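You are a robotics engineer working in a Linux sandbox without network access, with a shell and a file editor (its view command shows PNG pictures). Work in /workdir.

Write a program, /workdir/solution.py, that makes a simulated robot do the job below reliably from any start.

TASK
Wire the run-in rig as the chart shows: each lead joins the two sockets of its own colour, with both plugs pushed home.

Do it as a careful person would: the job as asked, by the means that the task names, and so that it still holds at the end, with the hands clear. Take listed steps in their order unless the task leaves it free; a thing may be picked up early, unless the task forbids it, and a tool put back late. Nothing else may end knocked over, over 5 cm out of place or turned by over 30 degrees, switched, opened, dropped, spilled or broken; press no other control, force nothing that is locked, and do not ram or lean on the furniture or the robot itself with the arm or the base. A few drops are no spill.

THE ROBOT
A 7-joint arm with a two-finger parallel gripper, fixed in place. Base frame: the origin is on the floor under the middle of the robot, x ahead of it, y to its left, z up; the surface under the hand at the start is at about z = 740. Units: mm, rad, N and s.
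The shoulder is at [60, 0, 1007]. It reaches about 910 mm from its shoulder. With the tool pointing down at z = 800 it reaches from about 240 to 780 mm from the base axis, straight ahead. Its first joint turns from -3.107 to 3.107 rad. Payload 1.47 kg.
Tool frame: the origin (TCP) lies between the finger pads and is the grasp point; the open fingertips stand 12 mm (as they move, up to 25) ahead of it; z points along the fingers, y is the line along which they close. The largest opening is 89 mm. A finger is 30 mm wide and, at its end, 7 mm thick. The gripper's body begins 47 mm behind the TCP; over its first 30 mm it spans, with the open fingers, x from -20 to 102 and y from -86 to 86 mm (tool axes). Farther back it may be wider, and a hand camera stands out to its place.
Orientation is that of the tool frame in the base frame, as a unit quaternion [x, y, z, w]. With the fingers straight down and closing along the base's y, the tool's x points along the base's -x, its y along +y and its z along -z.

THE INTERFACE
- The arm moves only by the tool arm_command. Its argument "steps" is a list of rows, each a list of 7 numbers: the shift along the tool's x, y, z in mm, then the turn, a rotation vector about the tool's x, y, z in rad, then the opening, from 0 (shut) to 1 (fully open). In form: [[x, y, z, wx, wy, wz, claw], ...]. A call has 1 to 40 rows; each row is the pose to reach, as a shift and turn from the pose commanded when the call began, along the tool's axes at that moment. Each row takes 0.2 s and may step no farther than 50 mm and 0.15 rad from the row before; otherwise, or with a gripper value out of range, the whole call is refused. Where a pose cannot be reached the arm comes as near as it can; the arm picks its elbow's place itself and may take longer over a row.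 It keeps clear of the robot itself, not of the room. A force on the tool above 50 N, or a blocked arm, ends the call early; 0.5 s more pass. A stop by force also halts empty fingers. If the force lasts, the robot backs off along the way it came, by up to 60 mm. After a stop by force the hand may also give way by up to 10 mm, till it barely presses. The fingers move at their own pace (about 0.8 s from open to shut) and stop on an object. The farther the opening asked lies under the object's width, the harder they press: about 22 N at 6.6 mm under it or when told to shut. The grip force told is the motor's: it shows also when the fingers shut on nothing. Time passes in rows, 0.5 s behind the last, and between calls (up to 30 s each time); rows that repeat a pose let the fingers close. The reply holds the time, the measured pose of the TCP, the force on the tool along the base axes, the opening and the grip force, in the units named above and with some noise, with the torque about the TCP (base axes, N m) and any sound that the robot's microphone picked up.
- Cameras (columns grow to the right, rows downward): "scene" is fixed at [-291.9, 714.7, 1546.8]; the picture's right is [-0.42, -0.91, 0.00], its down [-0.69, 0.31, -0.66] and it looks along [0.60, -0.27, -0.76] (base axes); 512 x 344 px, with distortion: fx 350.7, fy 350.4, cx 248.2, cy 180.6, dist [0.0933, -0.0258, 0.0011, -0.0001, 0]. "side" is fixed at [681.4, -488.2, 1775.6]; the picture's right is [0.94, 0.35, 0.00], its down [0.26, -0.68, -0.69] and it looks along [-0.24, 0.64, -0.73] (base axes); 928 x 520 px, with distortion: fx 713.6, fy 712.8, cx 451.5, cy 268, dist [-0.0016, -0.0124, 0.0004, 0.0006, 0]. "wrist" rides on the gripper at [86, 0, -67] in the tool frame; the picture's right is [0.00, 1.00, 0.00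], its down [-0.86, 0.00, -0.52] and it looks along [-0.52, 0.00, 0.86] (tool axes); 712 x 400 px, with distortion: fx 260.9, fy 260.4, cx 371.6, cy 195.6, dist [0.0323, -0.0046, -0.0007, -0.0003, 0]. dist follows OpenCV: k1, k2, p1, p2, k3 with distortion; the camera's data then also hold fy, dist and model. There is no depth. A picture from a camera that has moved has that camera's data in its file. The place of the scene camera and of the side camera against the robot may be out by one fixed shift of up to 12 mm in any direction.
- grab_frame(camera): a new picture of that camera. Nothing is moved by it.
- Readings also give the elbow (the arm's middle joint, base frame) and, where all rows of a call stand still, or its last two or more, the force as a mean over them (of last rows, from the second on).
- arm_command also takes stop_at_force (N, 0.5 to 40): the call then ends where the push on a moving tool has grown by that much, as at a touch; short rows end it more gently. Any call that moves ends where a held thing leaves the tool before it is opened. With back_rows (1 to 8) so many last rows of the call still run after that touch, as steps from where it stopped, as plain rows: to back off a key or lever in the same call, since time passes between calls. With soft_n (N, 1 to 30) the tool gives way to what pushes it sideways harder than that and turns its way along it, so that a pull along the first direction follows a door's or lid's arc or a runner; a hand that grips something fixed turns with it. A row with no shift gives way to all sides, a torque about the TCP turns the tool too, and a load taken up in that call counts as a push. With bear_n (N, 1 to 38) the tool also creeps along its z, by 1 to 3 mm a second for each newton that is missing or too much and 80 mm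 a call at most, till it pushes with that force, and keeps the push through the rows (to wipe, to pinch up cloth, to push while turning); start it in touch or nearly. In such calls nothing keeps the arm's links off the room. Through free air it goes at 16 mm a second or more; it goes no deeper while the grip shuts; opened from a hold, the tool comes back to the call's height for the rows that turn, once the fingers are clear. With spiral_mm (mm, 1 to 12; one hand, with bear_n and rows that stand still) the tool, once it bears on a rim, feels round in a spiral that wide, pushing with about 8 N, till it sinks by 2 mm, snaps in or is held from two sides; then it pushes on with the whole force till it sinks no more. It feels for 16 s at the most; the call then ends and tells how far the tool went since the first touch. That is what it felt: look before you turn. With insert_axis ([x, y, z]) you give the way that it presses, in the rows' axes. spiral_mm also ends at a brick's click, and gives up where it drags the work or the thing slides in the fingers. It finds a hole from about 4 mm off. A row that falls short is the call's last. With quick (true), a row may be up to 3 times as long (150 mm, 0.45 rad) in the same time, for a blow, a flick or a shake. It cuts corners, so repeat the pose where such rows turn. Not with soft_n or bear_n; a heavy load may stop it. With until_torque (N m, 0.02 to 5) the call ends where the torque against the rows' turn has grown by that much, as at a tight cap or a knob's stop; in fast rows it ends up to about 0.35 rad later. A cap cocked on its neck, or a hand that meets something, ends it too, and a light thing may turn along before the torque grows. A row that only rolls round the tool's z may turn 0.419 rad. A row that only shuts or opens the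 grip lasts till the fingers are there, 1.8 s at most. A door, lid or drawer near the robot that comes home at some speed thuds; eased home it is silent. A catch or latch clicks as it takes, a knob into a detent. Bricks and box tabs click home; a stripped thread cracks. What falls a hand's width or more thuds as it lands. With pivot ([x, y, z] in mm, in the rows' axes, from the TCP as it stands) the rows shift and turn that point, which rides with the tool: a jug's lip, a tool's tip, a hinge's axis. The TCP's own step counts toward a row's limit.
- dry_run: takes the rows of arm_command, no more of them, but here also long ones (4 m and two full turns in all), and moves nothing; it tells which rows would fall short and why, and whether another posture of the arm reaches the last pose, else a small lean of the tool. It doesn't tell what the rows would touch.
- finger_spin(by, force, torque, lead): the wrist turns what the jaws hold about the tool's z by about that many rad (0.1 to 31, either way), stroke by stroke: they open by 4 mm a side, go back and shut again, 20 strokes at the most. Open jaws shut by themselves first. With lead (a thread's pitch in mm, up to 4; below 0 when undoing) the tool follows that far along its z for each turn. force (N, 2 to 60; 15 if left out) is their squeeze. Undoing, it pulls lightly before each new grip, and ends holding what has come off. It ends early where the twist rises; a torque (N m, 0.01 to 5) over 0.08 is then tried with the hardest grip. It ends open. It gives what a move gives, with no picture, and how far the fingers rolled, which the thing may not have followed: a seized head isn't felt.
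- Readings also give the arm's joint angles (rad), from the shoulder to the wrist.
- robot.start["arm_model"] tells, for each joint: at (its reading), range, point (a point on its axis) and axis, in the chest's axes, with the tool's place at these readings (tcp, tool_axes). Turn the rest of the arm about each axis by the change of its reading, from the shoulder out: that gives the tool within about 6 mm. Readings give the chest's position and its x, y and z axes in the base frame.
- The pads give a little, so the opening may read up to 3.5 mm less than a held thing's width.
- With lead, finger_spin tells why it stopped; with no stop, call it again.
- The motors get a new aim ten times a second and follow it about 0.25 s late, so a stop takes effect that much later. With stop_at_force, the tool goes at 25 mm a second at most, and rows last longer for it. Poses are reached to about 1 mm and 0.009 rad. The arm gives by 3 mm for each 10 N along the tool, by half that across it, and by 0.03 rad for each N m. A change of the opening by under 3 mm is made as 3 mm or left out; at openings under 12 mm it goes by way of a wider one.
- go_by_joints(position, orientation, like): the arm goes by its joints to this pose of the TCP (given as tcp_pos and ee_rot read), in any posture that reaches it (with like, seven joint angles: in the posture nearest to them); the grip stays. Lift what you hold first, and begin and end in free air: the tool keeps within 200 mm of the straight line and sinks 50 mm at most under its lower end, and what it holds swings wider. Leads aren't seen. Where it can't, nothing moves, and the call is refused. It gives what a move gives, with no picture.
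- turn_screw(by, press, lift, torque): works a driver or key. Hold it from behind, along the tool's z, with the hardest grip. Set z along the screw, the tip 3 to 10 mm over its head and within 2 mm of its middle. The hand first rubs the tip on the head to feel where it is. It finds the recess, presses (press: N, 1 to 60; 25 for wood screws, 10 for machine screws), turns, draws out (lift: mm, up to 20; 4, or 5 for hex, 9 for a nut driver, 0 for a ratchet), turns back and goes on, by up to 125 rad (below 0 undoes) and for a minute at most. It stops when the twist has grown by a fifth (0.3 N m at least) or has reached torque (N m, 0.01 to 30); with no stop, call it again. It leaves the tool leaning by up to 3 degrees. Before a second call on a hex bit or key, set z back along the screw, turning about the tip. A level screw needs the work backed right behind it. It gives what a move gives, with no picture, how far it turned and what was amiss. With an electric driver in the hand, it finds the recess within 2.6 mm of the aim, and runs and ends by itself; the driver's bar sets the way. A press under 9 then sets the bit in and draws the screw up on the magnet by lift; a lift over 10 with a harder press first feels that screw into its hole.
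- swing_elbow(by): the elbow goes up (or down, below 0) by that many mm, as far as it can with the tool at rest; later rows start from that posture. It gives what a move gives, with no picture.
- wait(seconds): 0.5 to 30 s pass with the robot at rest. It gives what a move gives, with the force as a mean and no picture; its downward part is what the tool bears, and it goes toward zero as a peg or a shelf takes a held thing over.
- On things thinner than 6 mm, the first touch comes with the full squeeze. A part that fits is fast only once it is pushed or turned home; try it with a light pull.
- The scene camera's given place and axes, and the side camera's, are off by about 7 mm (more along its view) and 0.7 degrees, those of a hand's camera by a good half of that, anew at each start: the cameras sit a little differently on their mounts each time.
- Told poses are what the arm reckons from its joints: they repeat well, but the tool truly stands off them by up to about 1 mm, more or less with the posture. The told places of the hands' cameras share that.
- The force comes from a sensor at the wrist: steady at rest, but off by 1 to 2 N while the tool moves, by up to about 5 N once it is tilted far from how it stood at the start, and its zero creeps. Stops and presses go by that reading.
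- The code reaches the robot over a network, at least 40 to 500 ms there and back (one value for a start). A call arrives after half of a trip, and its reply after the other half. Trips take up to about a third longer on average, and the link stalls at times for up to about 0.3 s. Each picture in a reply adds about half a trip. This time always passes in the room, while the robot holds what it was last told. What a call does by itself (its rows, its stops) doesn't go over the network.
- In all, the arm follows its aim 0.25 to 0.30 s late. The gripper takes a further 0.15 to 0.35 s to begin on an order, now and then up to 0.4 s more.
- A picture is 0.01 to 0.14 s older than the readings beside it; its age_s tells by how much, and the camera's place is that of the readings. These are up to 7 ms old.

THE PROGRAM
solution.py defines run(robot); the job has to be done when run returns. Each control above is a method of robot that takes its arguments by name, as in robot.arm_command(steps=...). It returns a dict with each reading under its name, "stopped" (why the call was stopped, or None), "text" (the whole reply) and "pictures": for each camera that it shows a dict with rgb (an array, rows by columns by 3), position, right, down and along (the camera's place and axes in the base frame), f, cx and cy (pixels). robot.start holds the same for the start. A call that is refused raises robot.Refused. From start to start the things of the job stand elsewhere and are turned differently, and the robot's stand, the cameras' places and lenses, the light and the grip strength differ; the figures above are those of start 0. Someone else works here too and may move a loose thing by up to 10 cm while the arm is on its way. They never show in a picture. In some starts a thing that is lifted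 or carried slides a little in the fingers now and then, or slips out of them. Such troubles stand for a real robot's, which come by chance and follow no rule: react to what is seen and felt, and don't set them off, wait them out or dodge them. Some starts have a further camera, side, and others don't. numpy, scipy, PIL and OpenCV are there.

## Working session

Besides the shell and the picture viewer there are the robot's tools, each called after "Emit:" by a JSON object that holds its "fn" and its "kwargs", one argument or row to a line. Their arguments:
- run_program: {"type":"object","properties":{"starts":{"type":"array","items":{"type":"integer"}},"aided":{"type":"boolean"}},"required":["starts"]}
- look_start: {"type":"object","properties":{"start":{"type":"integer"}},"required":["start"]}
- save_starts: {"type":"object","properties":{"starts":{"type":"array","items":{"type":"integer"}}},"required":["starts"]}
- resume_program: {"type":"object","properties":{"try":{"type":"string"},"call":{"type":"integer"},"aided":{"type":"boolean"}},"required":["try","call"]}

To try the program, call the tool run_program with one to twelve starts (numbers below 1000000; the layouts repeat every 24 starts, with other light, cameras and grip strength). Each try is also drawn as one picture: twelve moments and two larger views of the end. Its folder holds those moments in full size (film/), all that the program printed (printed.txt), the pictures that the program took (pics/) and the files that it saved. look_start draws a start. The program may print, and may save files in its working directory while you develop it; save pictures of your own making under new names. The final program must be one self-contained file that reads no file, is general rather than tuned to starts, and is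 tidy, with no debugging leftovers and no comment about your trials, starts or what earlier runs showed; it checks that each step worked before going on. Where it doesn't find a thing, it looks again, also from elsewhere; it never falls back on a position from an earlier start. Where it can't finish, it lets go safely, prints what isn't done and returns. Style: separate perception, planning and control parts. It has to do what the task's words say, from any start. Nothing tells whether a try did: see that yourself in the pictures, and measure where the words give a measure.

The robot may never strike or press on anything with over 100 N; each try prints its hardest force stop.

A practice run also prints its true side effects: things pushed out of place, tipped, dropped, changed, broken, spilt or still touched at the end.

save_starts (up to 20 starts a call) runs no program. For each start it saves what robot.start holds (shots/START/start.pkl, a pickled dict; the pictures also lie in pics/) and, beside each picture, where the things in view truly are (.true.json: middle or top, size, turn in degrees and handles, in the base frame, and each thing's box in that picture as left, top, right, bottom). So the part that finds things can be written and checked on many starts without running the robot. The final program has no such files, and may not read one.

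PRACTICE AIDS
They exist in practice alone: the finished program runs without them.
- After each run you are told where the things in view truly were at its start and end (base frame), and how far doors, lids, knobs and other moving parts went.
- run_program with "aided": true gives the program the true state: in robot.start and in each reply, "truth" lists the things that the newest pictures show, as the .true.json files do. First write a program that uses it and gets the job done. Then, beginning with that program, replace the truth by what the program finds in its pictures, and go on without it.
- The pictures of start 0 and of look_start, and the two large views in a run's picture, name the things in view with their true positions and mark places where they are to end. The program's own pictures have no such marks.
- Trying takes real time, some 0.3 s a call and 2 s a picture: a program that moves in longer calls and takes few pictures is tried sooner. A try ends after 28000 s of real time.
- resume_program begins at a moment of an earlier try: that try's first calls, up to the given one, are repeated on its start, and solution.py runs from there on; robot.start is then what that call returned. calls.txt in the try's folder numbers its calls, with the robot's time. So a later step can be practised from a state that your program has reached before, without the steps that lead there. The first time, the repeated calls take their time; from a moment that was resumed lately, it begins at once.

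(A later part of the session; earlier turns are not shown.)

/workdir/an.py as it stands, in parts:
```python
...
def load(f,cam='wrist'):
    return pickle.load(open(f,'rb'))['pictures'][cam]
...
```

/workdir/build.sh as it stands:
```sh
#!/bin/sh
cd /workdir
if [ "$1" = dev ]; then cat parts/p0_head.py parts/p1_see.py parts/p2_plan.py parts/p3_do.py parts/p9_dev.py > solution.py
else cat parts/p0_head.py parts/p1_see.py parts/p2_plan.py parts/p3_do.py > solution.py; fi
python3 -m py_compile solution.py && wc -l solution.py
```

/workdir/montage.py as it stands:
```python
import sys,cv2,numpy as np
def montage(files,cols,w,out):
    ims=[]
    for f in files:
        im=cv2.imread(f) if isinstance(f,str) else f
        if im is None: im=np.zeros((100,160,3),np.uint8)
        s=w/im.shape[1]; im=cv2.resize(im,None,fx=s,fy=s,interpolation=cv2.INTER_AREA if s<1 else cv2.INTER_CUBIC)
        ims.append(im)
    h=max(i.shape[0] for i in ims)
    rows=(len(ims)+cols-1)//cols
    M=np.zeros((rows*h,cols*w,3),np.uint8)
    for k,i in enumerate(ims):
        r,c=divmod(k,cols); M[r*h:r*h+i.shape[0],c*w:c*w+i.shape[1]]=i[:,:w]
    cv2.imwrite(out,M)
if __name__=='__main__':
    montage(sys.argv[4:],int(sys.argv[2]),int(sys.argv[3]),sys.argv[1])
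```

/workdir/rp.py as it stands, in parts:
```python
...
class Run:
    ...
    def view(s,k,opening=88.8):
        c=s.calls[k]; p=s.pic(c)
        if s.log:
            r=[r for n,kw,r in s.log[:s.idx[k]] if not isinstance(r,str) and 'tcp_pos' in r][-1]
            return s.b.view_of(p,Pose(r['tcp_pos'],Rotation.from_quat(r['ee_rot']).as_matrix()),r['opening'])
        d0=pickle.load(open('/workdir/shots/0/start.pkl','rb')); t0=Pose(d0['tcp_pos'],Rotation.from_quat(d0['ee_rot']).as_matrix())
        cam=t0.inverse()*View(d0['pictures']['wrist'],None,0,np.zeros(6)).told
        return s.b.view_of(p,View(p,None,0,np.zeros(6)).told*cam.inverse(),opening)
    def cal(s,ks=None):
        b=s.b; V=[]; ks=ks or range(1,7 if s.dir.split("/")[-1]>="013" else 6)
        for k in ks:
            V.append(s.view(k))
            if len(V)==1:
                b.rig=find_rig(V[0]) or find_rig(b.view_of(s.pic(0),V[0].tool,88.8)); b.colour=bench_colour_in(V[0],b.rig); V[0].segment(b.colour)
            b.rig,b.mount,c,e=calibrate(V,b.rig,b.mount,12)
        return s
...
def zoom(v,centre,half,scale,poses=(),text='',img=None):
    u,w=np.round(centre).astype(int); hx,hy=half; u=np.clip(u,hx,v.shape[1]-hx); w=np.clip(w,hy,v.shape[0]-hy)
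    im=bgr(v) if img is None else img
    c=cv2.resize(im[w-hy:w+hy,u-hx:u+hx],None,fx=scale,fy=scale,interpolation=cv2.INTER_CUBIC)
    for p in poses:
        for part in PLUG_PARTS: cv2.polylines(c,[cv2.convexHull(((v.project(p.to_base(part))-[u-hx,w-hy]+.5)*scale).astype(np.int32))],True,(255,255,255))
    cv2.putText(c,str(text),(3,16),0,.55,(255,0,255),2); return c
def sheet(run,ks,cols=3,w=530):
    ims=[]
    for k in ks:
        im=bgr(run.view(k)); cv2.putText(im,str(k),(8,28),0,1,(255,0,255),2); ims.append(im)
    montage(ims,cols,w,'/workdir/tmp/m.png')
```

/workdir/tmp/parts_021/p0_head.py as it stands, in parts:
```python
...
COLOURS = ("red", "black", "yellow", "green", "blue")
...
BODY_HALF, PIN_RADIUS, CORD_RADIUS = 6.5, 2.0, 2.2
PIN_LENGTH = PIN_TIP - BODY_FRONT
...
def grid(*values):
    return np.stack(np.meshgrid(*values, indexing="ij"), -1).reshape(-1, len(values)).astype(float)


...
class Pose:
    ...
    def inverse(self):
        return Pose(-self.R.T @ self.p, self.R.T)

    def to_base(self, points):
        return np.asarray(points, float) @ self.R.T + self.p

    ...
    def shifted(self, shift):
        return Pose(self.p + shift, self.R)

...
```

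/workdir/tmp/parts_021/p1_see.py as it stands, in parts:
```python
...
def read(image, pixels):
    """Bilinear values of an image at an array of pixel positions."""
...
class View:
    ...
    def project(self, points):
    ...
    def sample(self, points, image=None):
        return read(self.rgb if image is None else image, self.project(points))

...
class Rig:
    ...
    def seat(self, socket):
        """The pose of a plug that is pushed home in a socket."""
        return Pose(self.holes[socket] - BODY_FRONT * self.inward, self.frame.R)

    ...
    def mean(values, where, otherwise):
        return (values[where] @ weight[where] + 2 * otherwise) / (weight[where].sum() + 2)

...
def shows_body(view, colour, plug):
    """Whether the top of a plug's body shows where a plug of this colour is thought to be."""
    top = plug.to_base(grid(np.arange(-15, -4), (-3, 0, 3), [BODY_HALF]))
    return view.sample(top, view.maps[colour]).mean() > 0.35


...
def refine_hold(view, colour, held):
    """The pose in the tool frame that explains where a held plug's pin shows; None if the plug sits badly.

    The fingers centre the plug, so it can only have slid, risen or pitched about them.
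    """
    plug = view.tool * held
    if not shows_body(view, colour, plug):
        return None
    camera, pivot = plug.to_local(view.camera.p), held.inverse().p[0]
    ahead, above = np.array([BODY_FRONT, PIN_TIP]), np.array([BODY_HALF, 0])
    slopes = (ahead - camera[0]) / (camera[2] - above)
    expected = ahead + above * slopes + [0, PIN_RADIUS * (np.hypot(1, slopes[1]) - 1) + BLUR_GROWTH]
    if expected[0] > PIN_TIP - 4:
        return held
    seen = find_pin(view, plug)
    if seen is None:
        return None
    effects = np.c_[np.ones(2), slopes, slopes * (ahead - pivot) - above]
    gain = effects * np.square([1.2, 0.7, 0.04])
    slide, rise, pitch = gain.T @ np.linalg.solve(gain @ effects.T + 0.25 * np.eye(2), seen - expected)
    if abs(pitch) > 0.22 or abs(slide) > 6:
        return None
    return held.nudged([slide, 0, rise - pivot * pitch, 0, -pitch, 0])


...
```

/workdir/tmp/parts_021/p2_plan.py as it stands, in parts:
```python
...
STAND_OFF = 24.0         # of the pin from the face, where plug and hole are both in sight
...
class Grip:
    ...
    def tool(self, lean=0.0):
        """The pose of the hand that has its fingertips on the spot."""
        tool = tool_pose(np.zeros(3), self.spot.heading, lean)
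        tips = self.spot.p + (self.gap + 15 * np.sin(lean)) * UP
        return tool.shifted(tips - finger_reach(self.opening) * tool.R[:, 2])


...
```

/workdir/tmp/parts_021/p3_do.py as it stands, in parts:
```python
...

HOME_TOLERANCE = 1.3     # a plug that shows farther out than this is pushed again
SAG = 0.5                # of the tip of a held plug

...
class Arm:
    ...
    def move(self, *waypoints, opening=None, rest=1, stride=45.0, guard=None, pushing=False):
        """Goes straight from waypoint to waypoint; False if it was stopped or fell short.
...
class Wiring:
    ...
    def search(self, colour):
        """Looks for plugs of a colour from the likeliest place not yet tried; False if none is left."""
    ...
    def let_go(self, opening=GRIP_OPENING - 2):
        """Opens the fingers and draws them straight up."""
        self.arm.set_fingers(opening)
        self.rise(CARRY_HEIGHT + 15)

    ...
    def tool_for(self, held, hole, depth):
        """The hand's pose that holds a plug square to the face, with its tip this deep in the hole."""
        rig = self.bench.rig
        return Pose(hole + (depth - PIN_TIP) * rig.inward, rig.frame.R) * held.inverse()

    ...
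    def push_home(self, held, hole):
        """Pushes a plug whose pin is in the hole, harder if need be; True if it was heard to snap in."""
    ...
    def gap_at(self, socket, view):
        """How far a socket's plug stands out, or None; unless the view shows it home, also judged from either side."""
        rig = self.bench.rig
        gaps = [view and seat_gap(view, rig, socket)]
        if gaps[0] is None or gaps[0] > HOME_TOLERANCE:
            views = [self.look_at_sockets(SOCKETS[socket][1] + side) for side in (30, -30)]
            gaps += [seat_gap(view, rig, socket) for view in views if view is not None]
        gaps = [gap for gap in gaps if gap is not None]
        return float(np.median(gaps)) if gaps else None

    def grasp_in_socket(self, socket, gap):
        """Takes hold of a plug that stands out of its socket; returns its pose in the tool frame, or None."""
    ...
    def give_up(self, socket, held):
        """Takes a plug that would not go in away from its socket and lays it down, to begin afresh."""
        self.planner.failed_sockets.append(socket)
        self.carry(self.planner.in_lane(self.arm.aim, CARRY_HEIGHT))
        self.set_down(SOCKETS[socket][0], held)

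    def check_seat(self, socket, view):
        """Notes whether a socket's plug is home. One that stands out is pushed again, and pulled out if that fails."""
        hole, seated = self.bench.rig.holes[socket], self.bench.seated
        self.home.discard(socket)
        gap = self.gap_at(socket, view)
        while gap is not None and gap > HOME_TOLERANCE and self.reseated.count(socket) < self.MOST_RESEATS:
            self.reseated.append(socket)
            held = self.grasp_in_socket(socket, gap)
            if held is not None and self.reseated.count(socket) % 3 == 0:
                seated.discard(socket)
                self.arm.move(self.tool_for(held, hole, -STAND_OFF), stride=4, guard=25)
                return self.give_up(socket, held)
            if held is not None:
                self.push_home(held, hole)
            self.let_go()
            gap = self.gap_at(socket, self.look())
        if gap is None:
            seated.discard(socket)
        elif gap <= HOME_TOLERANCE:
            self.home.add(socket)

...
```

```bash
cd /workdir && nproc && cat > t_body2.py <<'EOF'
from rp import *
from multiprocessing import Pool
def one(name):
    try:
        R=Run(name).cal()
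    except Exception as e:
        return []
    b=R.b; out=[]
    txt=open(R.dir+'/trace.txt').read().splitlines()
    k=0; nobody=False
    for l in txt:
        m=re.search(r'picture (\d+)',l)
        if m: k=int(m.group(1)); nobody=False
        m=re.search(r"MOVE \('(\w+)'.*?, (\d)\)",l)
        if m: col,sock=m.group(1),int(m.group(2))
        if 'NO BODY' in l: nobody=True
        if re.search(r'^\s*[\d.]+\s+pin ',l):
            try: v=R.view(k)
            except Exception: continue
            plug=b.rig.seat(sock).shifted(-(STAND_OFF+PIN_LENGTH)*b.rig.inward)
            if np.linalg.norm(plug.p-v.tool.p)>45: continue
            xs=np.arange(-30,13,1.0); ys=np.arange(-6,6.1,1)
            pts=plug.to_base(grid(xs,ys,[BODY_HALF]))
            rgb=v.sample(pts).reshape(len(xs),len(ys),3)
            maps={c:v.sample(pts,v.maps[c]).reshape(len(xs),len(ys)) for c in COLOURS}
            out.append(dict(run=name,k=k,col=col,nobody=nobody,rgb=rgb,maps=maps,bench=b.colour,line=l,held=(v.tool.inverse()*plug).p,opening=v.opening,crop=zoom(v,v.project(plug.p),(60,70),2)))
    return out
names=[os.path.basename(d) for d in sorted(glob.glob('runs/0[12][0-9]_*')) if os.path.exists(d+'/trace.txt') and os.path.basename(d)>='012']
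with Pool(4) as p: res=sum(p.map(one,names),[])
pickle.dump(res,open('tmp/body.pkl','wb')); print(len(res),len(names))
EOF
time python3 t_body2.py
```

```text
2
387 42
real	2m7.862s
user	4m1.131s
sys	0m3.943s
```

```bash
cd /workdir && cat > t_body3.py <<'EOF'
from rp import *
res=pickle.load(open('tmp/body.pkl','rb'))
xs=np.arange(-30,13,1.0); ys=np.arange(-6,6.1,1)
rows=[]
for r in res:
    m=r['maps'][r['col']]
    sel=(np.abs(ys)<=3)
    a=m[(xs>=-15)&(xs<-4)][:,sel].mean()
    prof=m[:,sel].mean(1)
    rows.append((a,r,prof))
rows.sort(key=lambda t:t[0])
for a,r,prof in rows[:40]:
    print('%.2f'%a,r['run'],r['k'],r['col'],r['nobody'],r['opening'],r['held'].round(0),' '.join('%d'%min(9,10*p) for p in prof[::2]), r['rgb'][(xs>=-15)&(xs<-4)][:,3:10].mean((0,1)).round(), r['bench'].round())
ims=[]
for a,r,prof in rows[:32]:
    c=r['crop'].copy(); cv2.putText(c,'%s %d %s %.2f'%(r['run'][-8:],r['k'],r['col'][:3],a),(3,16),0,.45,(255,0,255),1); ims.append(c)
montage(ims,8,200,'tmp/m.png')
EOF
python3 t_body3.py
```

```text
0.19 021_start121 42 green False 13.3 [-7.  1. 25.] 9 9 9 9 7 5 4 2 1 1 1 2 1 2 2 2 3 3 2 2 1 0 [47. 70. 94.] [181. 162. 130.]
0.22 025_start145 45 yellow True 13.1 [-8.  0. 20.] 9 9 9 9 9 9 7 5 4 2 1 1 0 1 1 2 3 5 6 7 8 3 [60. 51. 32.] [156. 140. 113.]
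0.23 025_start777001 42 green True 13.1 [-7.  0. 26.] 8 8 9 9 9 7 6 5 3 2 2 1 1 1 1 1 1 1 1 2 3 4 [34. 49. 64.] [182. 166. 137.]
0.24 025_start193 42 green False 13.2 [-7.  1. 25.] 8 8 9 9 7 6 5 4 3 2 1 2 1 1 1 2 1 2 2 3 4 4 [ 49.  74. 101.] [205. 191. 162.]
0.24 025_start145 66 yellow True 12.8 [-9.  0. 20.] 9 9 9 9 9 9 7 5 3 2 2 1 1 2 2 3 5 7 8 8 3 3 [63. 52. 33.] [156. 140. 113.]
0.25 025_start145 51 yellow True 12.8 [-8.  0. 20.] 9 9 9 9 9 9 7 6 4 2 1 1 1 1 2 2 3 5 7 8 8 3 [60. 50. 32.] [156. 140. 113.]
0.26 012_start57 30 yellow True 12.9 [-8. -0. 25.] 8 9 9 9 9 9 9 7 5 3 2 1 0 0 0 1 1 2 2 2 2 0 [53. 64. 35.] [197. 173. 139.]
0.28 025_start145 60 yellow True 12.8 [-8.  0. 20.] 9 9 9 9 9 9 7 5 4 3 2 2 1 2 2 3 4 6 8 9 6 3 [56. 46. 29.] [156. 140. 113.]
0.29 025_start145 21 yellow True 13.1 [-9. -0. 20.] 9 9 9 9 9 9 6 5 3 3 2 1 2 2 2 3 4 5 7 7 6 3 [61. 51. 32.] [156. 140. 113.]
0.29 025_start145 57 yellow True 13.1 [-8. -0. 20.] 9 9 9 9 9 9 7 6 4 3 2 2 2 2 2 2 3 5 6 7 7 3 [66. 55. 34.] [156. 140. 113.]
0.31 025_start145 48 yellow True 13.1 [-8. -0. 20.] 9 9 9 9 9 9 8 7 4 3 2 1 1 1 2 3 3 5 6 8 7 3 [61. 51. 31.] [156. 140. 113.]
0.32 025_start145 54 yellow True 12.8 [-7.  0. 20.] 9 9 9 9 9 9 9 6 5 3 2 2 1 1 2 2 3 4 5 6 7 4 [70. 58. 35.] [156. 140. 113.]
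0.32 015_start78 14 red True 13.2 [-8. -0. 20.] 8 9 9 9 9 9 7 6 4 3 2 2 2 2 2 2 2 3 5 8 9 0 [49. 34. 33.] [160. 144. 118.]
0.33 025_start145 69 yellow True 12.8 [-8. -0. 20.] 9 9 9 9 9 9 7 6 4 3 3 2 2 2 2 3 4 5 6 8 8 4 [64. 53. 32.] [156. 140. 113.]
0.34 015_start78 20 red False 13.2 [-8. -0. 23.] 8 9 9 9 9 9 8 6 4 3 2 2 2 3 3 3 3 4 7 9 8 0 [50. 34. 33.] [160. 144. 118.]
0.37 025_start145 63 yellow True 12.8 [-8. -0. 21.] 9 9 9 9 9 9 7 6 5 4 3 2 2 2 3 3 4 5 6 7 8 4 [62. 51. 31.] [156. 140. 113.]
0.38 015_start78 42 yellow False 12.8 [-8. -0. 24.] 8 8 9 9 9 9 8 7 5 4 3 2 2 2 2 2 3 4 6 8 9 6 [65. 54. 33.] [160. 144. 118.]
0.44 025_start145 27 red False 13.1 [-8.  0. 20.] 9 9 9 9 9 9 6 5 5 4 3 4 4 4 4 5 5 6 7 8 8 2 [54. 36. 34.] [156. 140. 113.]
0.45 021_start105 52 yellow False 13.2 [-8. -0. 24.] 8 8 9 9 9 9 8 7 6 5 4 3 3 3 3 3 5 6 7 8 9 5 [81. 67. 39.] [208. 189. 153.]
0.45 015_start82 26 yellow False 13.3 [-7. -1. 20.] 9 9 9 9 9 9 6 7 6 5 4 3 3 3 3 2 3 4 6 7 8 4 [60. 53. 32.] [140. 132. 114.]
0.46 012_start51 14 yellow False 13.3 [-7.  0. 21.] 9 9 9 9 9 9 9 6 5 4 4 4 3 3 4 3 4 4 6 6 8 6 [68. 56. 33.] [167. 149. 123.]
0.46 012_start49 43 black False 12.8 [-15.  -0.  24.] 8 6 5 4 2 1 2 2 2 4 4 5 5 6 7 7 8 8 9 9 9 9 [76. 49. 47.] [213. 197. 163.]
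0.47 025_start145 18 yellow False 12.8 [-7. -0. 21.] 9 9 9 9 9 8 8 7 6 5 4 3 3 2 3 3 4 5 6 7 7 4 [71. 59. 34.] [156. 140. 113.]
0.47 025_start145 72 yellow False 12.8 [-8.  0. 21.] 9 9 9 9 9 9 7 7 5 5 4 4 3 3 3 3 4 5 6 7 7 3 [68. 56. 32.] [156. 140. 113.]
0.51 015_start78 17 red False 13.2 [-8.  0. 19.] 9 9 9 9 9 8 8 7 6 5 4 4 4 4 4 5 5 7 8 8 4 0 [55. 35. 33.] [160. 144. 118.]
0.52 021_start127 58 yellow False 13.2 [-8. -1. 21.] 8 9 9 9 9 9 8 6 6 5 4 5 4 4 4 6 7 7 8 9 9 7 [80. 65. 35.] [154. 135. 106.]
0.53 015_start82 8 green False 12.8 [-7. -0. 24.] 8 9 9 9 9 9 5 5 5 4 4 5 5 5 5 5 6 7 8 9 8 0 [34. 45. 37.] [140. 132. 114.]
0.53 012_start52 36 red False 12.8 [-8. -1. 20.] 8 9 9 9 9 7 6 5 5 5 5 5 5 5 6 6 7 8 9 9 4 0 [78. 50. 48.] [192. 174. 146.]
0.55 012_start51 32 red False 12.9 [-8. -0. 24.] 9 9 9 9 9 9 8 7 6 6 5 4 4 4 4 5 5 7 8 9 6 0 [57. 35. 34.] [167. 149. 123.]
0.56 025_start777001 22 yellow False 13.1 [-8. -0. 21.] 9 9 9 9 9 9 8 8 7 6 5 4 4 5 5 6 7 7 9 9 8 4 [82. 69. 39.] [182. 166. 137.]
0.57 012_start51 10 yellow False 12.9 [-8. -0. 20.] 9 9 9 9 9 9 6 6 5 6 5 5 5 5 5 5 6 6 8 9 8 3 [77. 64. 36.] [167. 149. 123.]
0.57 015_start78 46 yellow False 13.2 [-8. -0. 23.] 8 9 9 9 9 9 8 6 6 5 5 6 5 5 6 6 6 8 9 9 4 2 [69. 57. 32.] [160. 144. 118.]
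0.59 012_start52 7 yellow False 12.8 [-9. -0. 19.] 9 9 9 9 9 8 8 7 6 6 5 5 5 5 5 5 6 7 8 7 4 3 [85. 71. 40.] [192. 174. 146.]
0.59 020_start106 14 yellow False 12.8 [-8.  0. 21.] 7 8 9 9 9 9 9 8 7 6 5 5 5 5 5 6 7 8 9 9 9 9 [89. 73. 41.] [185. 166. 136.]
0.59 025_start169 22 yellow False 13.2 [-8.  1. 20.] 8 9 9 9 9 9 9 8 7 6 5 5 4 5 5 5 6 7 8 9 4 3 [102.  82.  44.] [210. 186. 146.]
0.61 021_start127 13 yellow False 12.9 [-8. -1. 21.] 8 9 9 9 9 9 8 7 6 5 5 5 6 6 6 6 7 7 9 9 9 8 [79. 64. 33.] [154. 135. 106.]
0.62 012_start57 39 yellow False 13.1 [-8.  0. 20.] 9 9 9 9 9 9 9 8 7 6 5 5 5 5 5 5 6 7 8 9 6 4 [103.  83.  45.] [197. 173. 139.]
0.62 021_start96 25 yellow False 13.3 [-7.  0. 20.] 8 9 9 9 9 9 9 9 7 6 5 5 5 5 5 5 6 7 8 9 9 5 [104.  88.  48.] [188. 174. 141.]
0.63 015_start82 40 red False 13.3 [-8. -1. 20.] 9 9 9 9 9 9 7 7 7 6 6 6 5 4 5 5 5 6 7 8 3 0 [59. 37. 37.] [140. 132. 114.]
0.63 020_start103 12 yellow False 12.9 [-8.  0. 20.] 9 9 9 9 9 9 9 8 7 6 6 5 5 5 5 5 5 6 7 9 9 6 [73. 64. 37.] [157. 152. 132.]
```

View /workdir/tmp/m.png

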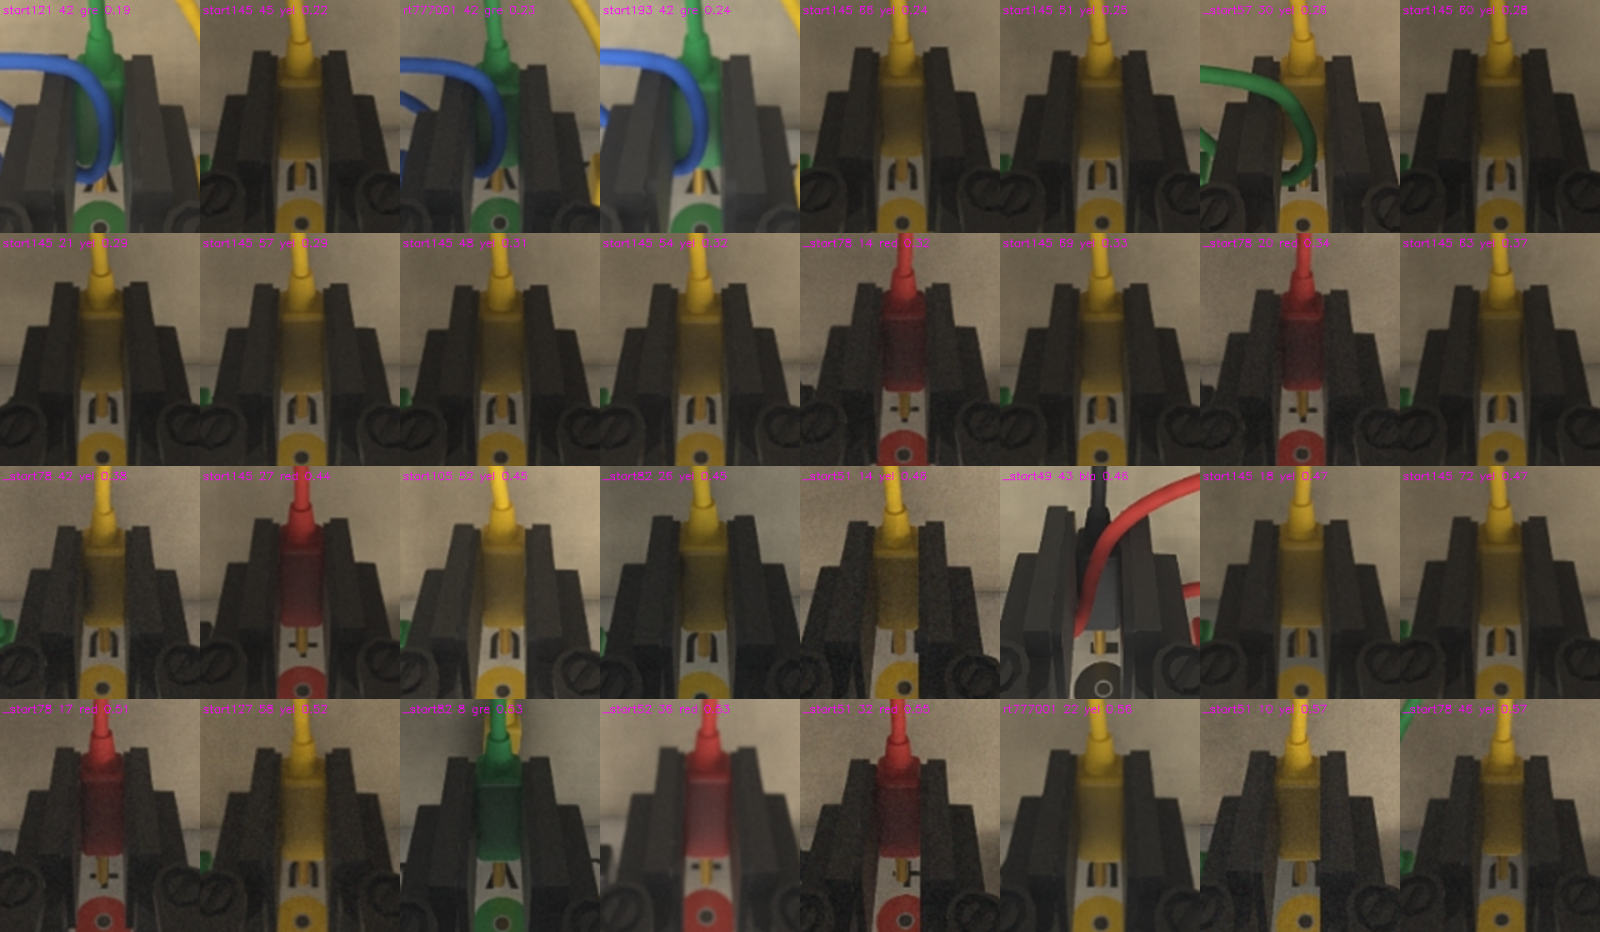

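```bash
cd /workdir && cp -r parts tmp/parts_025 && python3 - <<'EOF'
import re
p='parts/p1_see.py'; s=open(p).read()
old='''    The fingers centre the plug, so it can only have slid, risen or pitched about them.
    """
    plug = view.tool * held
    if not shows_body(view, colour, plug):
        return None
'''
new='''    The fingers centre the plug, so it can only have slid, risen or pitched about them.
    Its colour may show at the rear end alone, as the fingers shade the middle.
    """
    plug = view.tool * held
    if not any(shows_body(view, colour, plug.shifted(-back * plug.R[:, 0])) for back in (0, 8)):
        return None
'''
assert old in s; open(p,'w').write(s.replace(old,new))
p='parts/p3_do.py'; s=open(p).read()
old='''HOME_TOLERANCE = 1.3     # a plug that shows farther out than this is pushed again
'''
new='''DOUBTFUL_GAP = 0.6       # a plug that shows farther out than this is pushed again
HOME_TOLERANCE = 1.3     # one that still shows farther out than this after the push is not home
'''
assert old in s; s=s.replace(old,new)
old='''        if gaps[0] is None or gaps[0] > HOME_TOLERANCE:
'''
new='''        if gaps[0] is None or gaps[0] > HOME_TOLERANCE:
'''
assert old in s
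old='''        gap = self.gap_at(socket, view)
        while gap is not None and gap > HOME_TOLERANCE and self.reseated.count(socket) < self.MOST_RESEATS:
            self.reseated.append(socket)
            held = self.grasp_in_socket(socket, gap)
            if held is not None and self.reseated.count(socket) % 3 == 0:
                seated.discard(socket)
                self.arm.move(self.tool_for(held, hole, -STAND_OFF), stride=4, guard=25)
                return self.give_up(socket, held)
            if held is not None:
                self.push_home(held, hole)
            self.let_go()
'''
new='''        gap, allowed, pushes = self.gap_at(socket, view), DOUBTFUL_GAP, 0
        while gap is not None and gap > allowed and self.reseated.count(socket) < self.MOST_RESEATS:
            self.reseated.append(socket)
            held = self.grasp_in_socket(socket, gap)
            if held is not None and pushes == 2:
                seated.discard(socket)
                self.arm.move(self.tool_for(held, hole, -STAND_OFF), stride=4, guard=25)
                return self.give_up(socket, held)
            if held is not None:
                self.push_home(held, hole)
                allowed, pushes = HOME_TOLERANCE, pushes + 1
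            self.let_go()
'''
assert old in s; s=s.replace(old,new)
open(p,'w').write(s)
EOF
grep -h " gap " runs/02[015]_*/trace.txt | awk '{print $4}' | sort -g | uniq -c; ./lg.sh 025_start777001 | sed -n 60,140p
```

```text
      1 -1.3
      1 -1.2
      1 -1.1
      4 -1.0
      3 -0.8
      2 -0.7
      7 -0.6
     12 -0.5
     17 -0.4
     35 -0.3
     28 -0.2
     44 -0.1
     65 0.0
     54 0.1
     52 0.2
     40 0.3
     16 0.4
      9 0.5
      3 0.6
      2 0.7
      2 0.8
      1 1.0
      1 1.1
      1 2.3
      1 2.5
      1 2.9
      1 10.0
      1 10.6
      1 10.7
p24  374.5 loose *gre [-100.7 -88.3 6.5] h36 0.97 ; kept 4
 374.5 SETBACK a green plug is not where it was seen
 374.5 MOVE (black, [-85.5 131.4 7.5] h12, 0.75, 3) [red>bla]
 374.5 pick (body, set 8, 26.0, 1.5, lean 0, direct, , 0.0 0.0 0.5, [0. -3.])
 386.2 by joints [0.733, 0.363, 0.471, 1.646, -0.176, 1.175, -2.89]
p25  388.6 loose *bla [-106.1 246.3 6.8] h11 0.96 | *bla [-85.8 132.8 7.1] h12 0.96 ; kept 3
 388.6 pick (body, set 8, 26.0, 1.5, lean 0, direct, , 0.0 0.0 0.0, [0. -3.])
 401.2 shut 13.1 True force 28.2
p26  409.3 pin [0.1 0. 0.6] pitch 0.8
p27  421.3 loose ; kept 4
 421.3 gap 3 0.2
 421.3 MOVE (red, [-127.5 188.4 7. ] h47, 0.99, 2) []
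 421.3 pick (body, set 8, 26.0, 1.5, lean 0, direct, , 0.0 0.0 0.4, [0.9 -3. ])
p28  435.9 loose *red [-122.3 191.5 6.8] h48 0.99 | *red [-197.3 288.7 7. ] h45 0.94 ; kept 2
 435.9 pick (body, set 8, 26.0, 1.5, lean 0, direct, , 0.0 0.0 0.4, [0.9 -3. ])
 448.8 shut 12.8 True force 27.6
p29  458.3 pin [-0.3 0. 0.3] pitch 0.7
p30  470.4 loose ; kept 3
 470.4 gap 2 0.2
 470.4 MOVE (black, [-106.1 246.3 6.8] h11, 0.72, 1) []
 470.4 pick (body, set 8, 26.0, 1.5, lean 0, direct, , 0.0 0.0 0.0, [-0. -2.8])
p31  482.5 loose *bla [-102.4 246.5 7.1] h32 0.90 ; kept 2
 482.5 pick (body, set 8, 26.0, 1.5, lean 0, direct, , 0.0 0.0 0.6, [0.3 -3. ])
p32  485.4 loose *bla [-102.7 246. 7.5] h32 0.81 ; kept 2
 485.4 pick (body, set 8, 26.0, 1.5, lean 0, direct, , 0.0 0.0 0.1, [0.3 -3. ])
 502.5 shut 13.1 True force 28.3
p33  510.9 pin [0.8 -0. 1.1] pitch 1.2
 520.1 SPIRAL
p34  527.4 loose ; kept 2
 527.4 gap 1 0.2
 527.4 MOVE (red, [-197.3 288.7 7. ] h45, 0.71, 0) []
 527.4 pick (body, set 8, 26.0, 1.5, lean 0, direct, , 0.0 0.0 0.1, [0.5 -3. ])
p35  536.9 loose *red [-194.3 290.9 7. ] h76 0.99 ; kept 1
 536.9 pick (body, set 8, 26.0, 1.5, lean 0, STAGE, , 0.0 0.0 4.5, [-0. 2.5])
 552.5 by joints [1.442, 0.281, 0.019, 1.716, -0.003, 1.147, 2.496]
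p36  554.9 loose *red [-194.1 291.4 6.7] h76 0.99 ; kept 1
 554.9 pick (body, set 8, 26.0, 1.5, lean 0, STAGE, , 0.0 0.0 3.5, [-0. 2.5])
 566.7 shut 12.8 True force 28.2
 570.7 set down [-160. 260. 6.5] h30
p37  588.7 loose *red [-159.1 262.2 6.8] h53 0.99 ; kept 1
 588.7 MOVE (red, [-159.1 262.2 6.8] h53, 0.99, 0) []
 588.7 pick (body, set 8, 26.0, 1.5, lean 0, direct, , 0.0 0.0 0.9, [0.8 -3. ])
 604.8 by joints [0.456, 0.649, 1.223, 1.635, -0.628, 1.311, -3.072]
p38  607.2 loose *red [-159.1 262. 7. ] h53 0.99 ; kept 1
 607.2 pick (body, set 8, 26.0, 1.5, lean 0, direct, , 0.0 0.0 0.4, [0.8 -3. ])
 623.7 shut 12.8 True force 27.7
p39  633.8 pin [-0.3 0. 0.5] pitch 0.9
p40  645.9 loose ; kept 1
 645.9 gap 0 0.0
 645.9 MOVE (green, [-100.7 -88.3 6.5] h36, 0.97, 5) []
 645.9 pick (body, set 8, 21.0, 5.3, lean 0, direct, , 5.8 6.2 6.8, [-0. 2.5])
 659.3 by joints [0.782, 0.183, -0.063, 1.85, 0.01, 1.11, 2.45]
p41  661.7 loose *gre [-101.8 -87.6 6.6] h34 0.97 ; kept 0
 661.7 pick (body, set 8, 26.0, 5.3, lean 0, direct, , 5.8 5.8 5.8, [-0. 2.5])
 675.1 shut 12.8 True force 27.9
p42  683.4 NO BODY
 683.4 pin None None
 686.2 STOP call 282 force [4.8, -2.1, -1.1] 13.1
 686.2 set down [-180. -100. 6.5] h0
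 693.7 STOP call 283 force [5.9, 0.3, -3.2] 12.8
 699.5 STOP call 285 force [-0.1, -0.3, 0.8] 12.8
p43  705.4 loose *gre [-78.5 -79.7 6.3] h11 0.58 ; kept 0
 705.4 MOVE (green, [-78.5 -79.7 6.3] h11, 0.58, 5) []
 705.4 pick (cord, set 121, 26.0, 0.8, lean 0, STAGE, , 0.1 7.7 7.7, [-0. 1.7])
p44  716.6 loose *gre [-78.4 -79. 6.7] h10 0.95 ; kept 0
 716.6 pick (cord, set 127, 26.0, 0.8, lean 0, STAGE, , 0.0 7.2 7.2, [-0. 1.5])
 730.4 shut 3.2 True force 28.0
 730.4 set down [-180. -100. 6.5] h65
 740.8 STOP call 301 force [2.0, 0.9, 0.8] 3.2
p45  748.3 loose *gre [-100.9 -94.6 6.5] h32 0.66 ; kept 0
 748.3 MOVE (green, [-100.9 -94.6 6.5] h32, 0.66, 5) []
 748.3 pick (body, set 8, 26.0, 5.3, lean 0, direct, , 5.4 5.4 5.5, [-0. 2.5])
p46  757.4 loose *gre [-100.9 -95.9 6.8] h32 0.96 ; kept 0
 757.4 pick (cord, set 108, 26.0, 0.8, lean 0, STAGE, , 1.5 8.7 9.2, [-0. 1.9])
p47  766.8 loose ; kept 1
 779.1 shut 2.4 True force 28.0
 779.1 set down [-180. -120. 6.5] h65
 789.4 STOP call 322 force [1.0, 0.2, 0.5] 1.6
p48  796.6 loose ; kept 0
p49  805.2 loose *gre [-142.7 -133.6 6.4] h40 0.97 ; kept 0
 805.2 search green True
```

```bash
cd /workdir && cat > t_gap5.py <<'EOF'
import glob,re,numpy as np
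for f in sorted(glob.glob('runs/02[015]_*/trace.txt')):
    g=[(int(m.group(1)),m.group(2)) for m in re.finditer(r' gap (\d) (\S+)',open(f).read())]
    d={k:[x for j,x in g if j==k] for k in range(10)}
    print(f[5:-10].ljust(17),' | '.join(','.join(d[k]).rjust(9) for k in range(10)))
EOF
python3 t_gap5.py
```

```text
020_start100        0.0,0.5 |   0.7,0.2 |   0.3,0.1 |  0.3,-0.4 |   0.4,0.4 |   0.0,0.0 |   0.3,0.5 |   0.3,0.4 |  0.4,-0.2 |   0.4,0.3
020_start101       -0.1,0.1 |  0.0,-0.1 |  -0.3,0.1 |  0.0,-0.5 | -0.6,-0.1 | -0.4,-0.3 | -0.8,-0.5 |  -0.1,0.1 | -0.4,-0.1 |  -0.3,0.0
020_start103       0.2,-0.2 |  0.2,-0.1 | -0.2,-0.1 |  0.5,-0.3 | -0.1,-0.2 |   0.1,0.0 |  0.2,-0.5 |   0.0,0.0 |  0.0,-0.2 |  0.0,-0.5
020_start104       0.0,-0.1 |   0.2,0.3 |   0.3,0.0 |   0.0,0.1 |  0.2,-0.1 |   0.0,0.0 |   0.1,0.1 |   0.2,0.3 |   0.4,0.2 |  0.5,-0.4
020_start106       0.2,-0.1 |  0.1,-0.3 | -0.4,-0.3 |  0.0,-0.2 |  0.0,-0.1 | -0.3,-0.5 |  0.3,-0.4 |  0.0,-0.2 |   0.1,0.7 |   0.0,0.5
020_start107        0.3,1.0 |   0.4,0.3 |   0.1,0.3 |   0.2,0.1 |   0.2,0.3 |   0.2,0.1 |   0.5,0.2 |   0.1,0.1 |   0.0,0.1 |   0.1,0.0
020_start97        0.1,-0.1 |  0.3,-0.2 |  0.2,-0.1 |   0.1,0.0 |   0.0,0.0 |  0.2,-0.4 | -0.5,-0.4 |   0.0,0.0 |   0.2,0.0 | -0.1,-0.2
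020_start98        -0.1,0.1 | -0.2,-0.2 |  -0.2,0.2 |  0.0,-0.5 |  -0.4,0.2 | -0.4,-0.5 | -1.2,-0.8 |   0.3,0.6 | -0.1,-0.3 | -0.3,-0.6
021_start102        0.3,0.3 |   0.3,0.1 |   0.3,0.2 |  0.3,-0.2 |   0.0,0.4 |   0.1,0.1 |  0.4,-0.2 |   0.2,0.3 |  -0.1,0.0 |   0.1,0.1
021_start105       0.1,-0.2 |  0.1,-0.3 |  0.0,-0.2 |  0.3,-0.1 |  0.1,-0.3 |  0.3,-0.4 | -0.2,-0.4 |  0.0,-0.1 | -0.1,-0.3 | -0.1,-0.2
021_start121       0.1,-0.1 |  0.0,-0.3 |   0.3,0.2 |  0.1,-0.3 |  -0.7,0.3 | 10.7,10.0,10.6,0.2,-0.2 | -1.3,-0.8 |   0.2,0.1 | -0.1,-0.7 | -0.2,-0.3
021_start122        0.3,0.1 | -0.3,-0.3 | -0.4,-0.1 |  0.1,-0.3 |  -0.6,0.1 |  0.4,-0.3 | -0.6,-1.0 | -0.1,-0.2 | -0.2,-1.0 |  -0.3,1.1
021_start127        0.1,0.0 | -0.2,-0.5 |  0.3,-0.3 |   0.2,0.2 |  0.0,-0.3 |  0.0,-0.3 | -0.1,-0.3 |  -0.3,0.2 |  0.1,-0.2 |   0.2,0.8
021_start131        0.2,0.1 |   0.2,0.2 |   0.3,0.1 | -0.1,-0.1 |   0.1,0.3 |   0.0,0.0 |  0.0,-0.6 |   0.0,0.2 |   0.3,0.3 |  -0.1,0.5
021_start96        0.0,-0.1 |   0.2,0.2 |  0.0,-0.1 |   0.0,0.0 |  -0.1,0.4 |  0.1,-0.3 |  0.0,-0.3 |   0.0,0.0 |  0.1,-0.1 |  -0.1,0.5
021_start99         0.2,0.3 |   0.4,0.2 |  0.3,-0.1 |   0.3,0.4 |   0.2,0.2 |   0.1,0.1 |  0.3,-0.5 |   0.6,0.3 |   0.6,0.0 |   0.3,0.5
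025_start145       0.0,-0.3 |  0.2,-0.2 |  0.1,-0.3 |   0.2,0.3 | -0.3,-0.3 | -0.1,-0.2 | -0.6,-0.3 |  0.0,-0.1 |  0.1,-0.3 |  0.1,-0.3
025_start169        0.0,0.0 |   0.2,0.0 |   0.1,0.1 |   0.4,0.1 |   0.2,0.3 |  0.2,-0.2 | -0.2,-0.4 |  -0.1,0.1 |  0.1,-0.1 |   0.2,0.1
025_start193        0.0,0.0 |  0.3,-0.1 |   0.2,0.2 |  0.2,-0.4 |  -0.5,0.0 |  0.0,-0.6 |  -1.0,0.4 |  0.4,-0.1 | -0.4,-1.0 | -0.3,-1.1
025_start777001     0.0,0.0 |  0.2,-0.1 |  0.2,-0.1 |   0.2,0.2 |   0.0,0.0 |  0.1,-0.5 |  -0.4,0.0 |   0.0,0.2 | 0.0,2.3,2.9,2.5,0.1 |   0.2,0.8
```

```bash
cd /workdir && grep -n -A22 "gap 8 2.5" runs/025_start777001/trace.txt | cut -c1-200; cat t_calls.py; python3 t_calls.py 025_start777001 385 420 | cut -c1-220
```

```text
280: 904.6    gap 8 2.5
281- 923.0    shut 13.1 True force 27.6
282- 932.9    picture 58 call 394
283- 932.9    gap 8 0.1
284- 932.9    gap 9 0.8
285- 932.9    gap 7 0.2
286- 941.3    picture 59 call 398
287- 941.3    gap 4 0.0
288- 941.3    gap 5 -0.5
289- 941.3    gap 6 0.0
290- 949.2    picture 60 call 402
291- 949.2    gap 2 -0.1
292- 949.2    gap 3 0.2
293- 962.3    by joints [1.028, 0.485, 0.325, 1.447, -0.157, 1.237, -2.56]
294- 964.7    picture 61 call 408
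295- 964.7    gap 0 0.0
296- 964.7    gap 1 -0.1
297- 970.3 real 1379 pictures 61
import pickle,sys,numpy as np
from scipy.spatial.transform import Rotation as R
np.set_printoptions(precision=0,suppress=True,linewidth=200)
L=pickle.load(open(f'/workdir/runs/{sys.argv[1]}/log.pkl','rb'))
for i in range(int(sys.argv[2]),int(sys.argv[3])):
    n,kw,r=L[i]
    if isinstance(r,str): print(i,n,'REFUSED',r[:100])
    elif 'tcp_pos' in r:
        M=R.from_quat(r['ee_rot']).as_matrix(); st=np.array(kw.get('steps',[[0]*7]))
        print(i,n[:3],r['t'],np.array(r['tcp_pos']),'h%.0f l%.0f'%(np.degrees(np.arctan2(-M[1,0],-M[0,0])),np.degrees(np.arccos(min(-M[2,2],1)))),'F',np.array(r['contact_force']),round(r['opening']),len(st),st[-1,:3],'g',kw.get('stop_at_force'),'J',np.round(np.array(r['joint angles']),1).tolist(),(r['stopped'] or '')[:60],'SHORT'*('out of reach' in r['text']))
385 arm 919.6 [589. 327. 806.] h45 l0 F [-0.  2.  1.] 13 1 [0. 0. 0.] g None J [0.9, 0.7, -0.4, 1.5, 0.3, 1.0, 2.7]  
386 arm 921.1 [589. 327. 806.] h44 l0 F [-1.  2.  0.] 13 1 [0. 0. 0.] g None J [0.9, 0.7, -0.4, 1.5, 0.3, 1.0, 2.7]  
387 arm 923.0 [589. 327. 806.] h45 l0 F [-1.  2.  0.] 13 4 [0. 0. 0.] g None J [0.9, 0.7, -0.4, 1.5, 0.3, 1.0, 2.7]  
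388 arm 924.8 [590. 330. 807.] h44 l1 F [-14.  -8.   7.] 13 6 [-9.  0.  0.] g 30 J [0.8, 0.8, -0.4, 1.5, 0.3, 1.0, 2.7]  
389 arm 925.8 [590. 330. 807.] h44 l1 F [-3.  1.  2.] 13 2 [ 6.  0. -0.] g None J [0.8, 0.7, -0.4, 1.5, 0.3, 1.0, 2.7]  
390 arm 927.6 [591. 330. 807.] h44 l2 F [-22. -14.  10.] 13 6 [-11.  -0.   0.] g 30 J [0.8, 0.8, -0.4, 1.5, 0.3, 1.0, 2.7]  
391 arm 928.6 [591. 330. 806.] h44 l1 F [-1.  2.  1.] 13 2 [10.  0. -0.] g None J [0.8, 0.7, -0.4, 1.5, 0.3, 1.0, 2.7]  
392 arm 930.4 [591. 329. 806.] h44 l1 F [ 0. -1.  0.] 24 4 [0. 0. 0.] g None J [0.8, 0.7, -0.4, 1.5, 0.3, 1.0, 2.7]  
393 arm 932.9 [591. 330. 856.] h44 l0 F [ 0. -0.  1.] 24 2 [  0.   0. -49.] g 8 J [0.9, 0.7, -0.4, 1.5, 0.3, 1.1, 2.8]  
395 arm 938.2 [591. 329. 955.] h44 l0 F [ 0. -0.  0.] 24 3 [   1.    0. -100.] g 8 J [0.8, 0.6, -0.4, 1.3, 0.2, 1.3, 2.8]  
396 arm 940.0 [471. 432. 956.] h44 l0 F [ 0. -0.  1.] 88 5 [ 17. 158.   0.] g None J [1.1, 0.5, -0.4, 1.5, 0.2, 1.2, 3.1]  
397 arm 941.3 [470. 431. 865.] h44 l0 F [ 0. -0.  1.] 88 4 [ 2.  0. 90.] g None J [1.1, 0.5, -0.4, 1.6, 0.2, 1.0, 3.0]  
399 arm 946.3 [470. 430. 955.] h44 l0 F [ 0. -0.  0.] 88 3 [ -0.   0. -90.] g 8 J [1.1, 0.5, -0.4, 1.5, 0.2, 1.2, 3.1]  
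400 arm 947.9 [361. 541. 955.] h56 l0 F [ 0. -0.  1.] 88 5 [  1. 154.  -0.] g None J [1.4, 0.6, -0.5, 1.3, 0.3, 1.3, 3.1]  
401 arm 949.2 [361. 539. 865.] h56 l0 F [ 0. -0.  0.] 88 3 [ 1. -0. 90.] g None J [1.4, 0.7, -0.5, 1.5, 0.3, 1.1, 3.0]  
403 arm 954.0 [361. 539. 957.] h56 l0 F [ 0. -0.  1.] 88 3 [ -0.   0. -90.] g 8 J [1.4, 0.6, -0.5, 1.3, 0.3, 1.3, 3.1]  
404 arm 955.2 [318. 497. 956.] h56 l0 F [ 0. -0.  1.] 88 3 [60. 12.  1.] g None J [1.7, 0.4, -0.8, 1.7, 0.3, 1.2, 3.1]  
405 go_ 962.3 [236. 576. 956.] h45 l0 F [ 0. -0.  0.] 88 1 [0 0 0] g None J [1.0, 0.5, 0.3, 1.4, -0.2, 1.2, -2.6]  
406 arm 963.5 [279. 620. 955.] h45 l0 F [1. 0. 0.] 88 3 [-60.  -0.   0.] g None J [1.1, 0.7, 0.3, 1.1, -0.2, 1.4, -2.6]  
407 arm 964.7 [278. 619. 866.] h45 l0 F [0. 0. 0.] 88 3 [ 0. -0. 90.] g None J [1.1, 0.8, 0.3, 1.3, -0.2, 1.2, -2.6]  
409 arm 969.1 [278. 619. 955.] h45 l0 F [ 0. -0.  1.] 88 2 [  0.   0. -90.] g 8 J [1.1, 0.7, 0.3, 1.1, -0.2, 1.4, -2.6]  
410 arm 970.3 [237. 577. 956.] h45 l0 F [ 0. -0.  0.] 88 3 [60. -0. -0.] g None J [1.0, 0.5, 0.3, 1.4, -0.2, 1.2, -2.6]  Traceback (most recent call last):
  File "/workdir/t_calls.py", line 6, in <module>
    n,kw,r=L[i]
           ~^^^
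IndexError: list index out of range
```

```bash
cd /workdir && ./build.sh dev
```

```text
1819 solution.py
```

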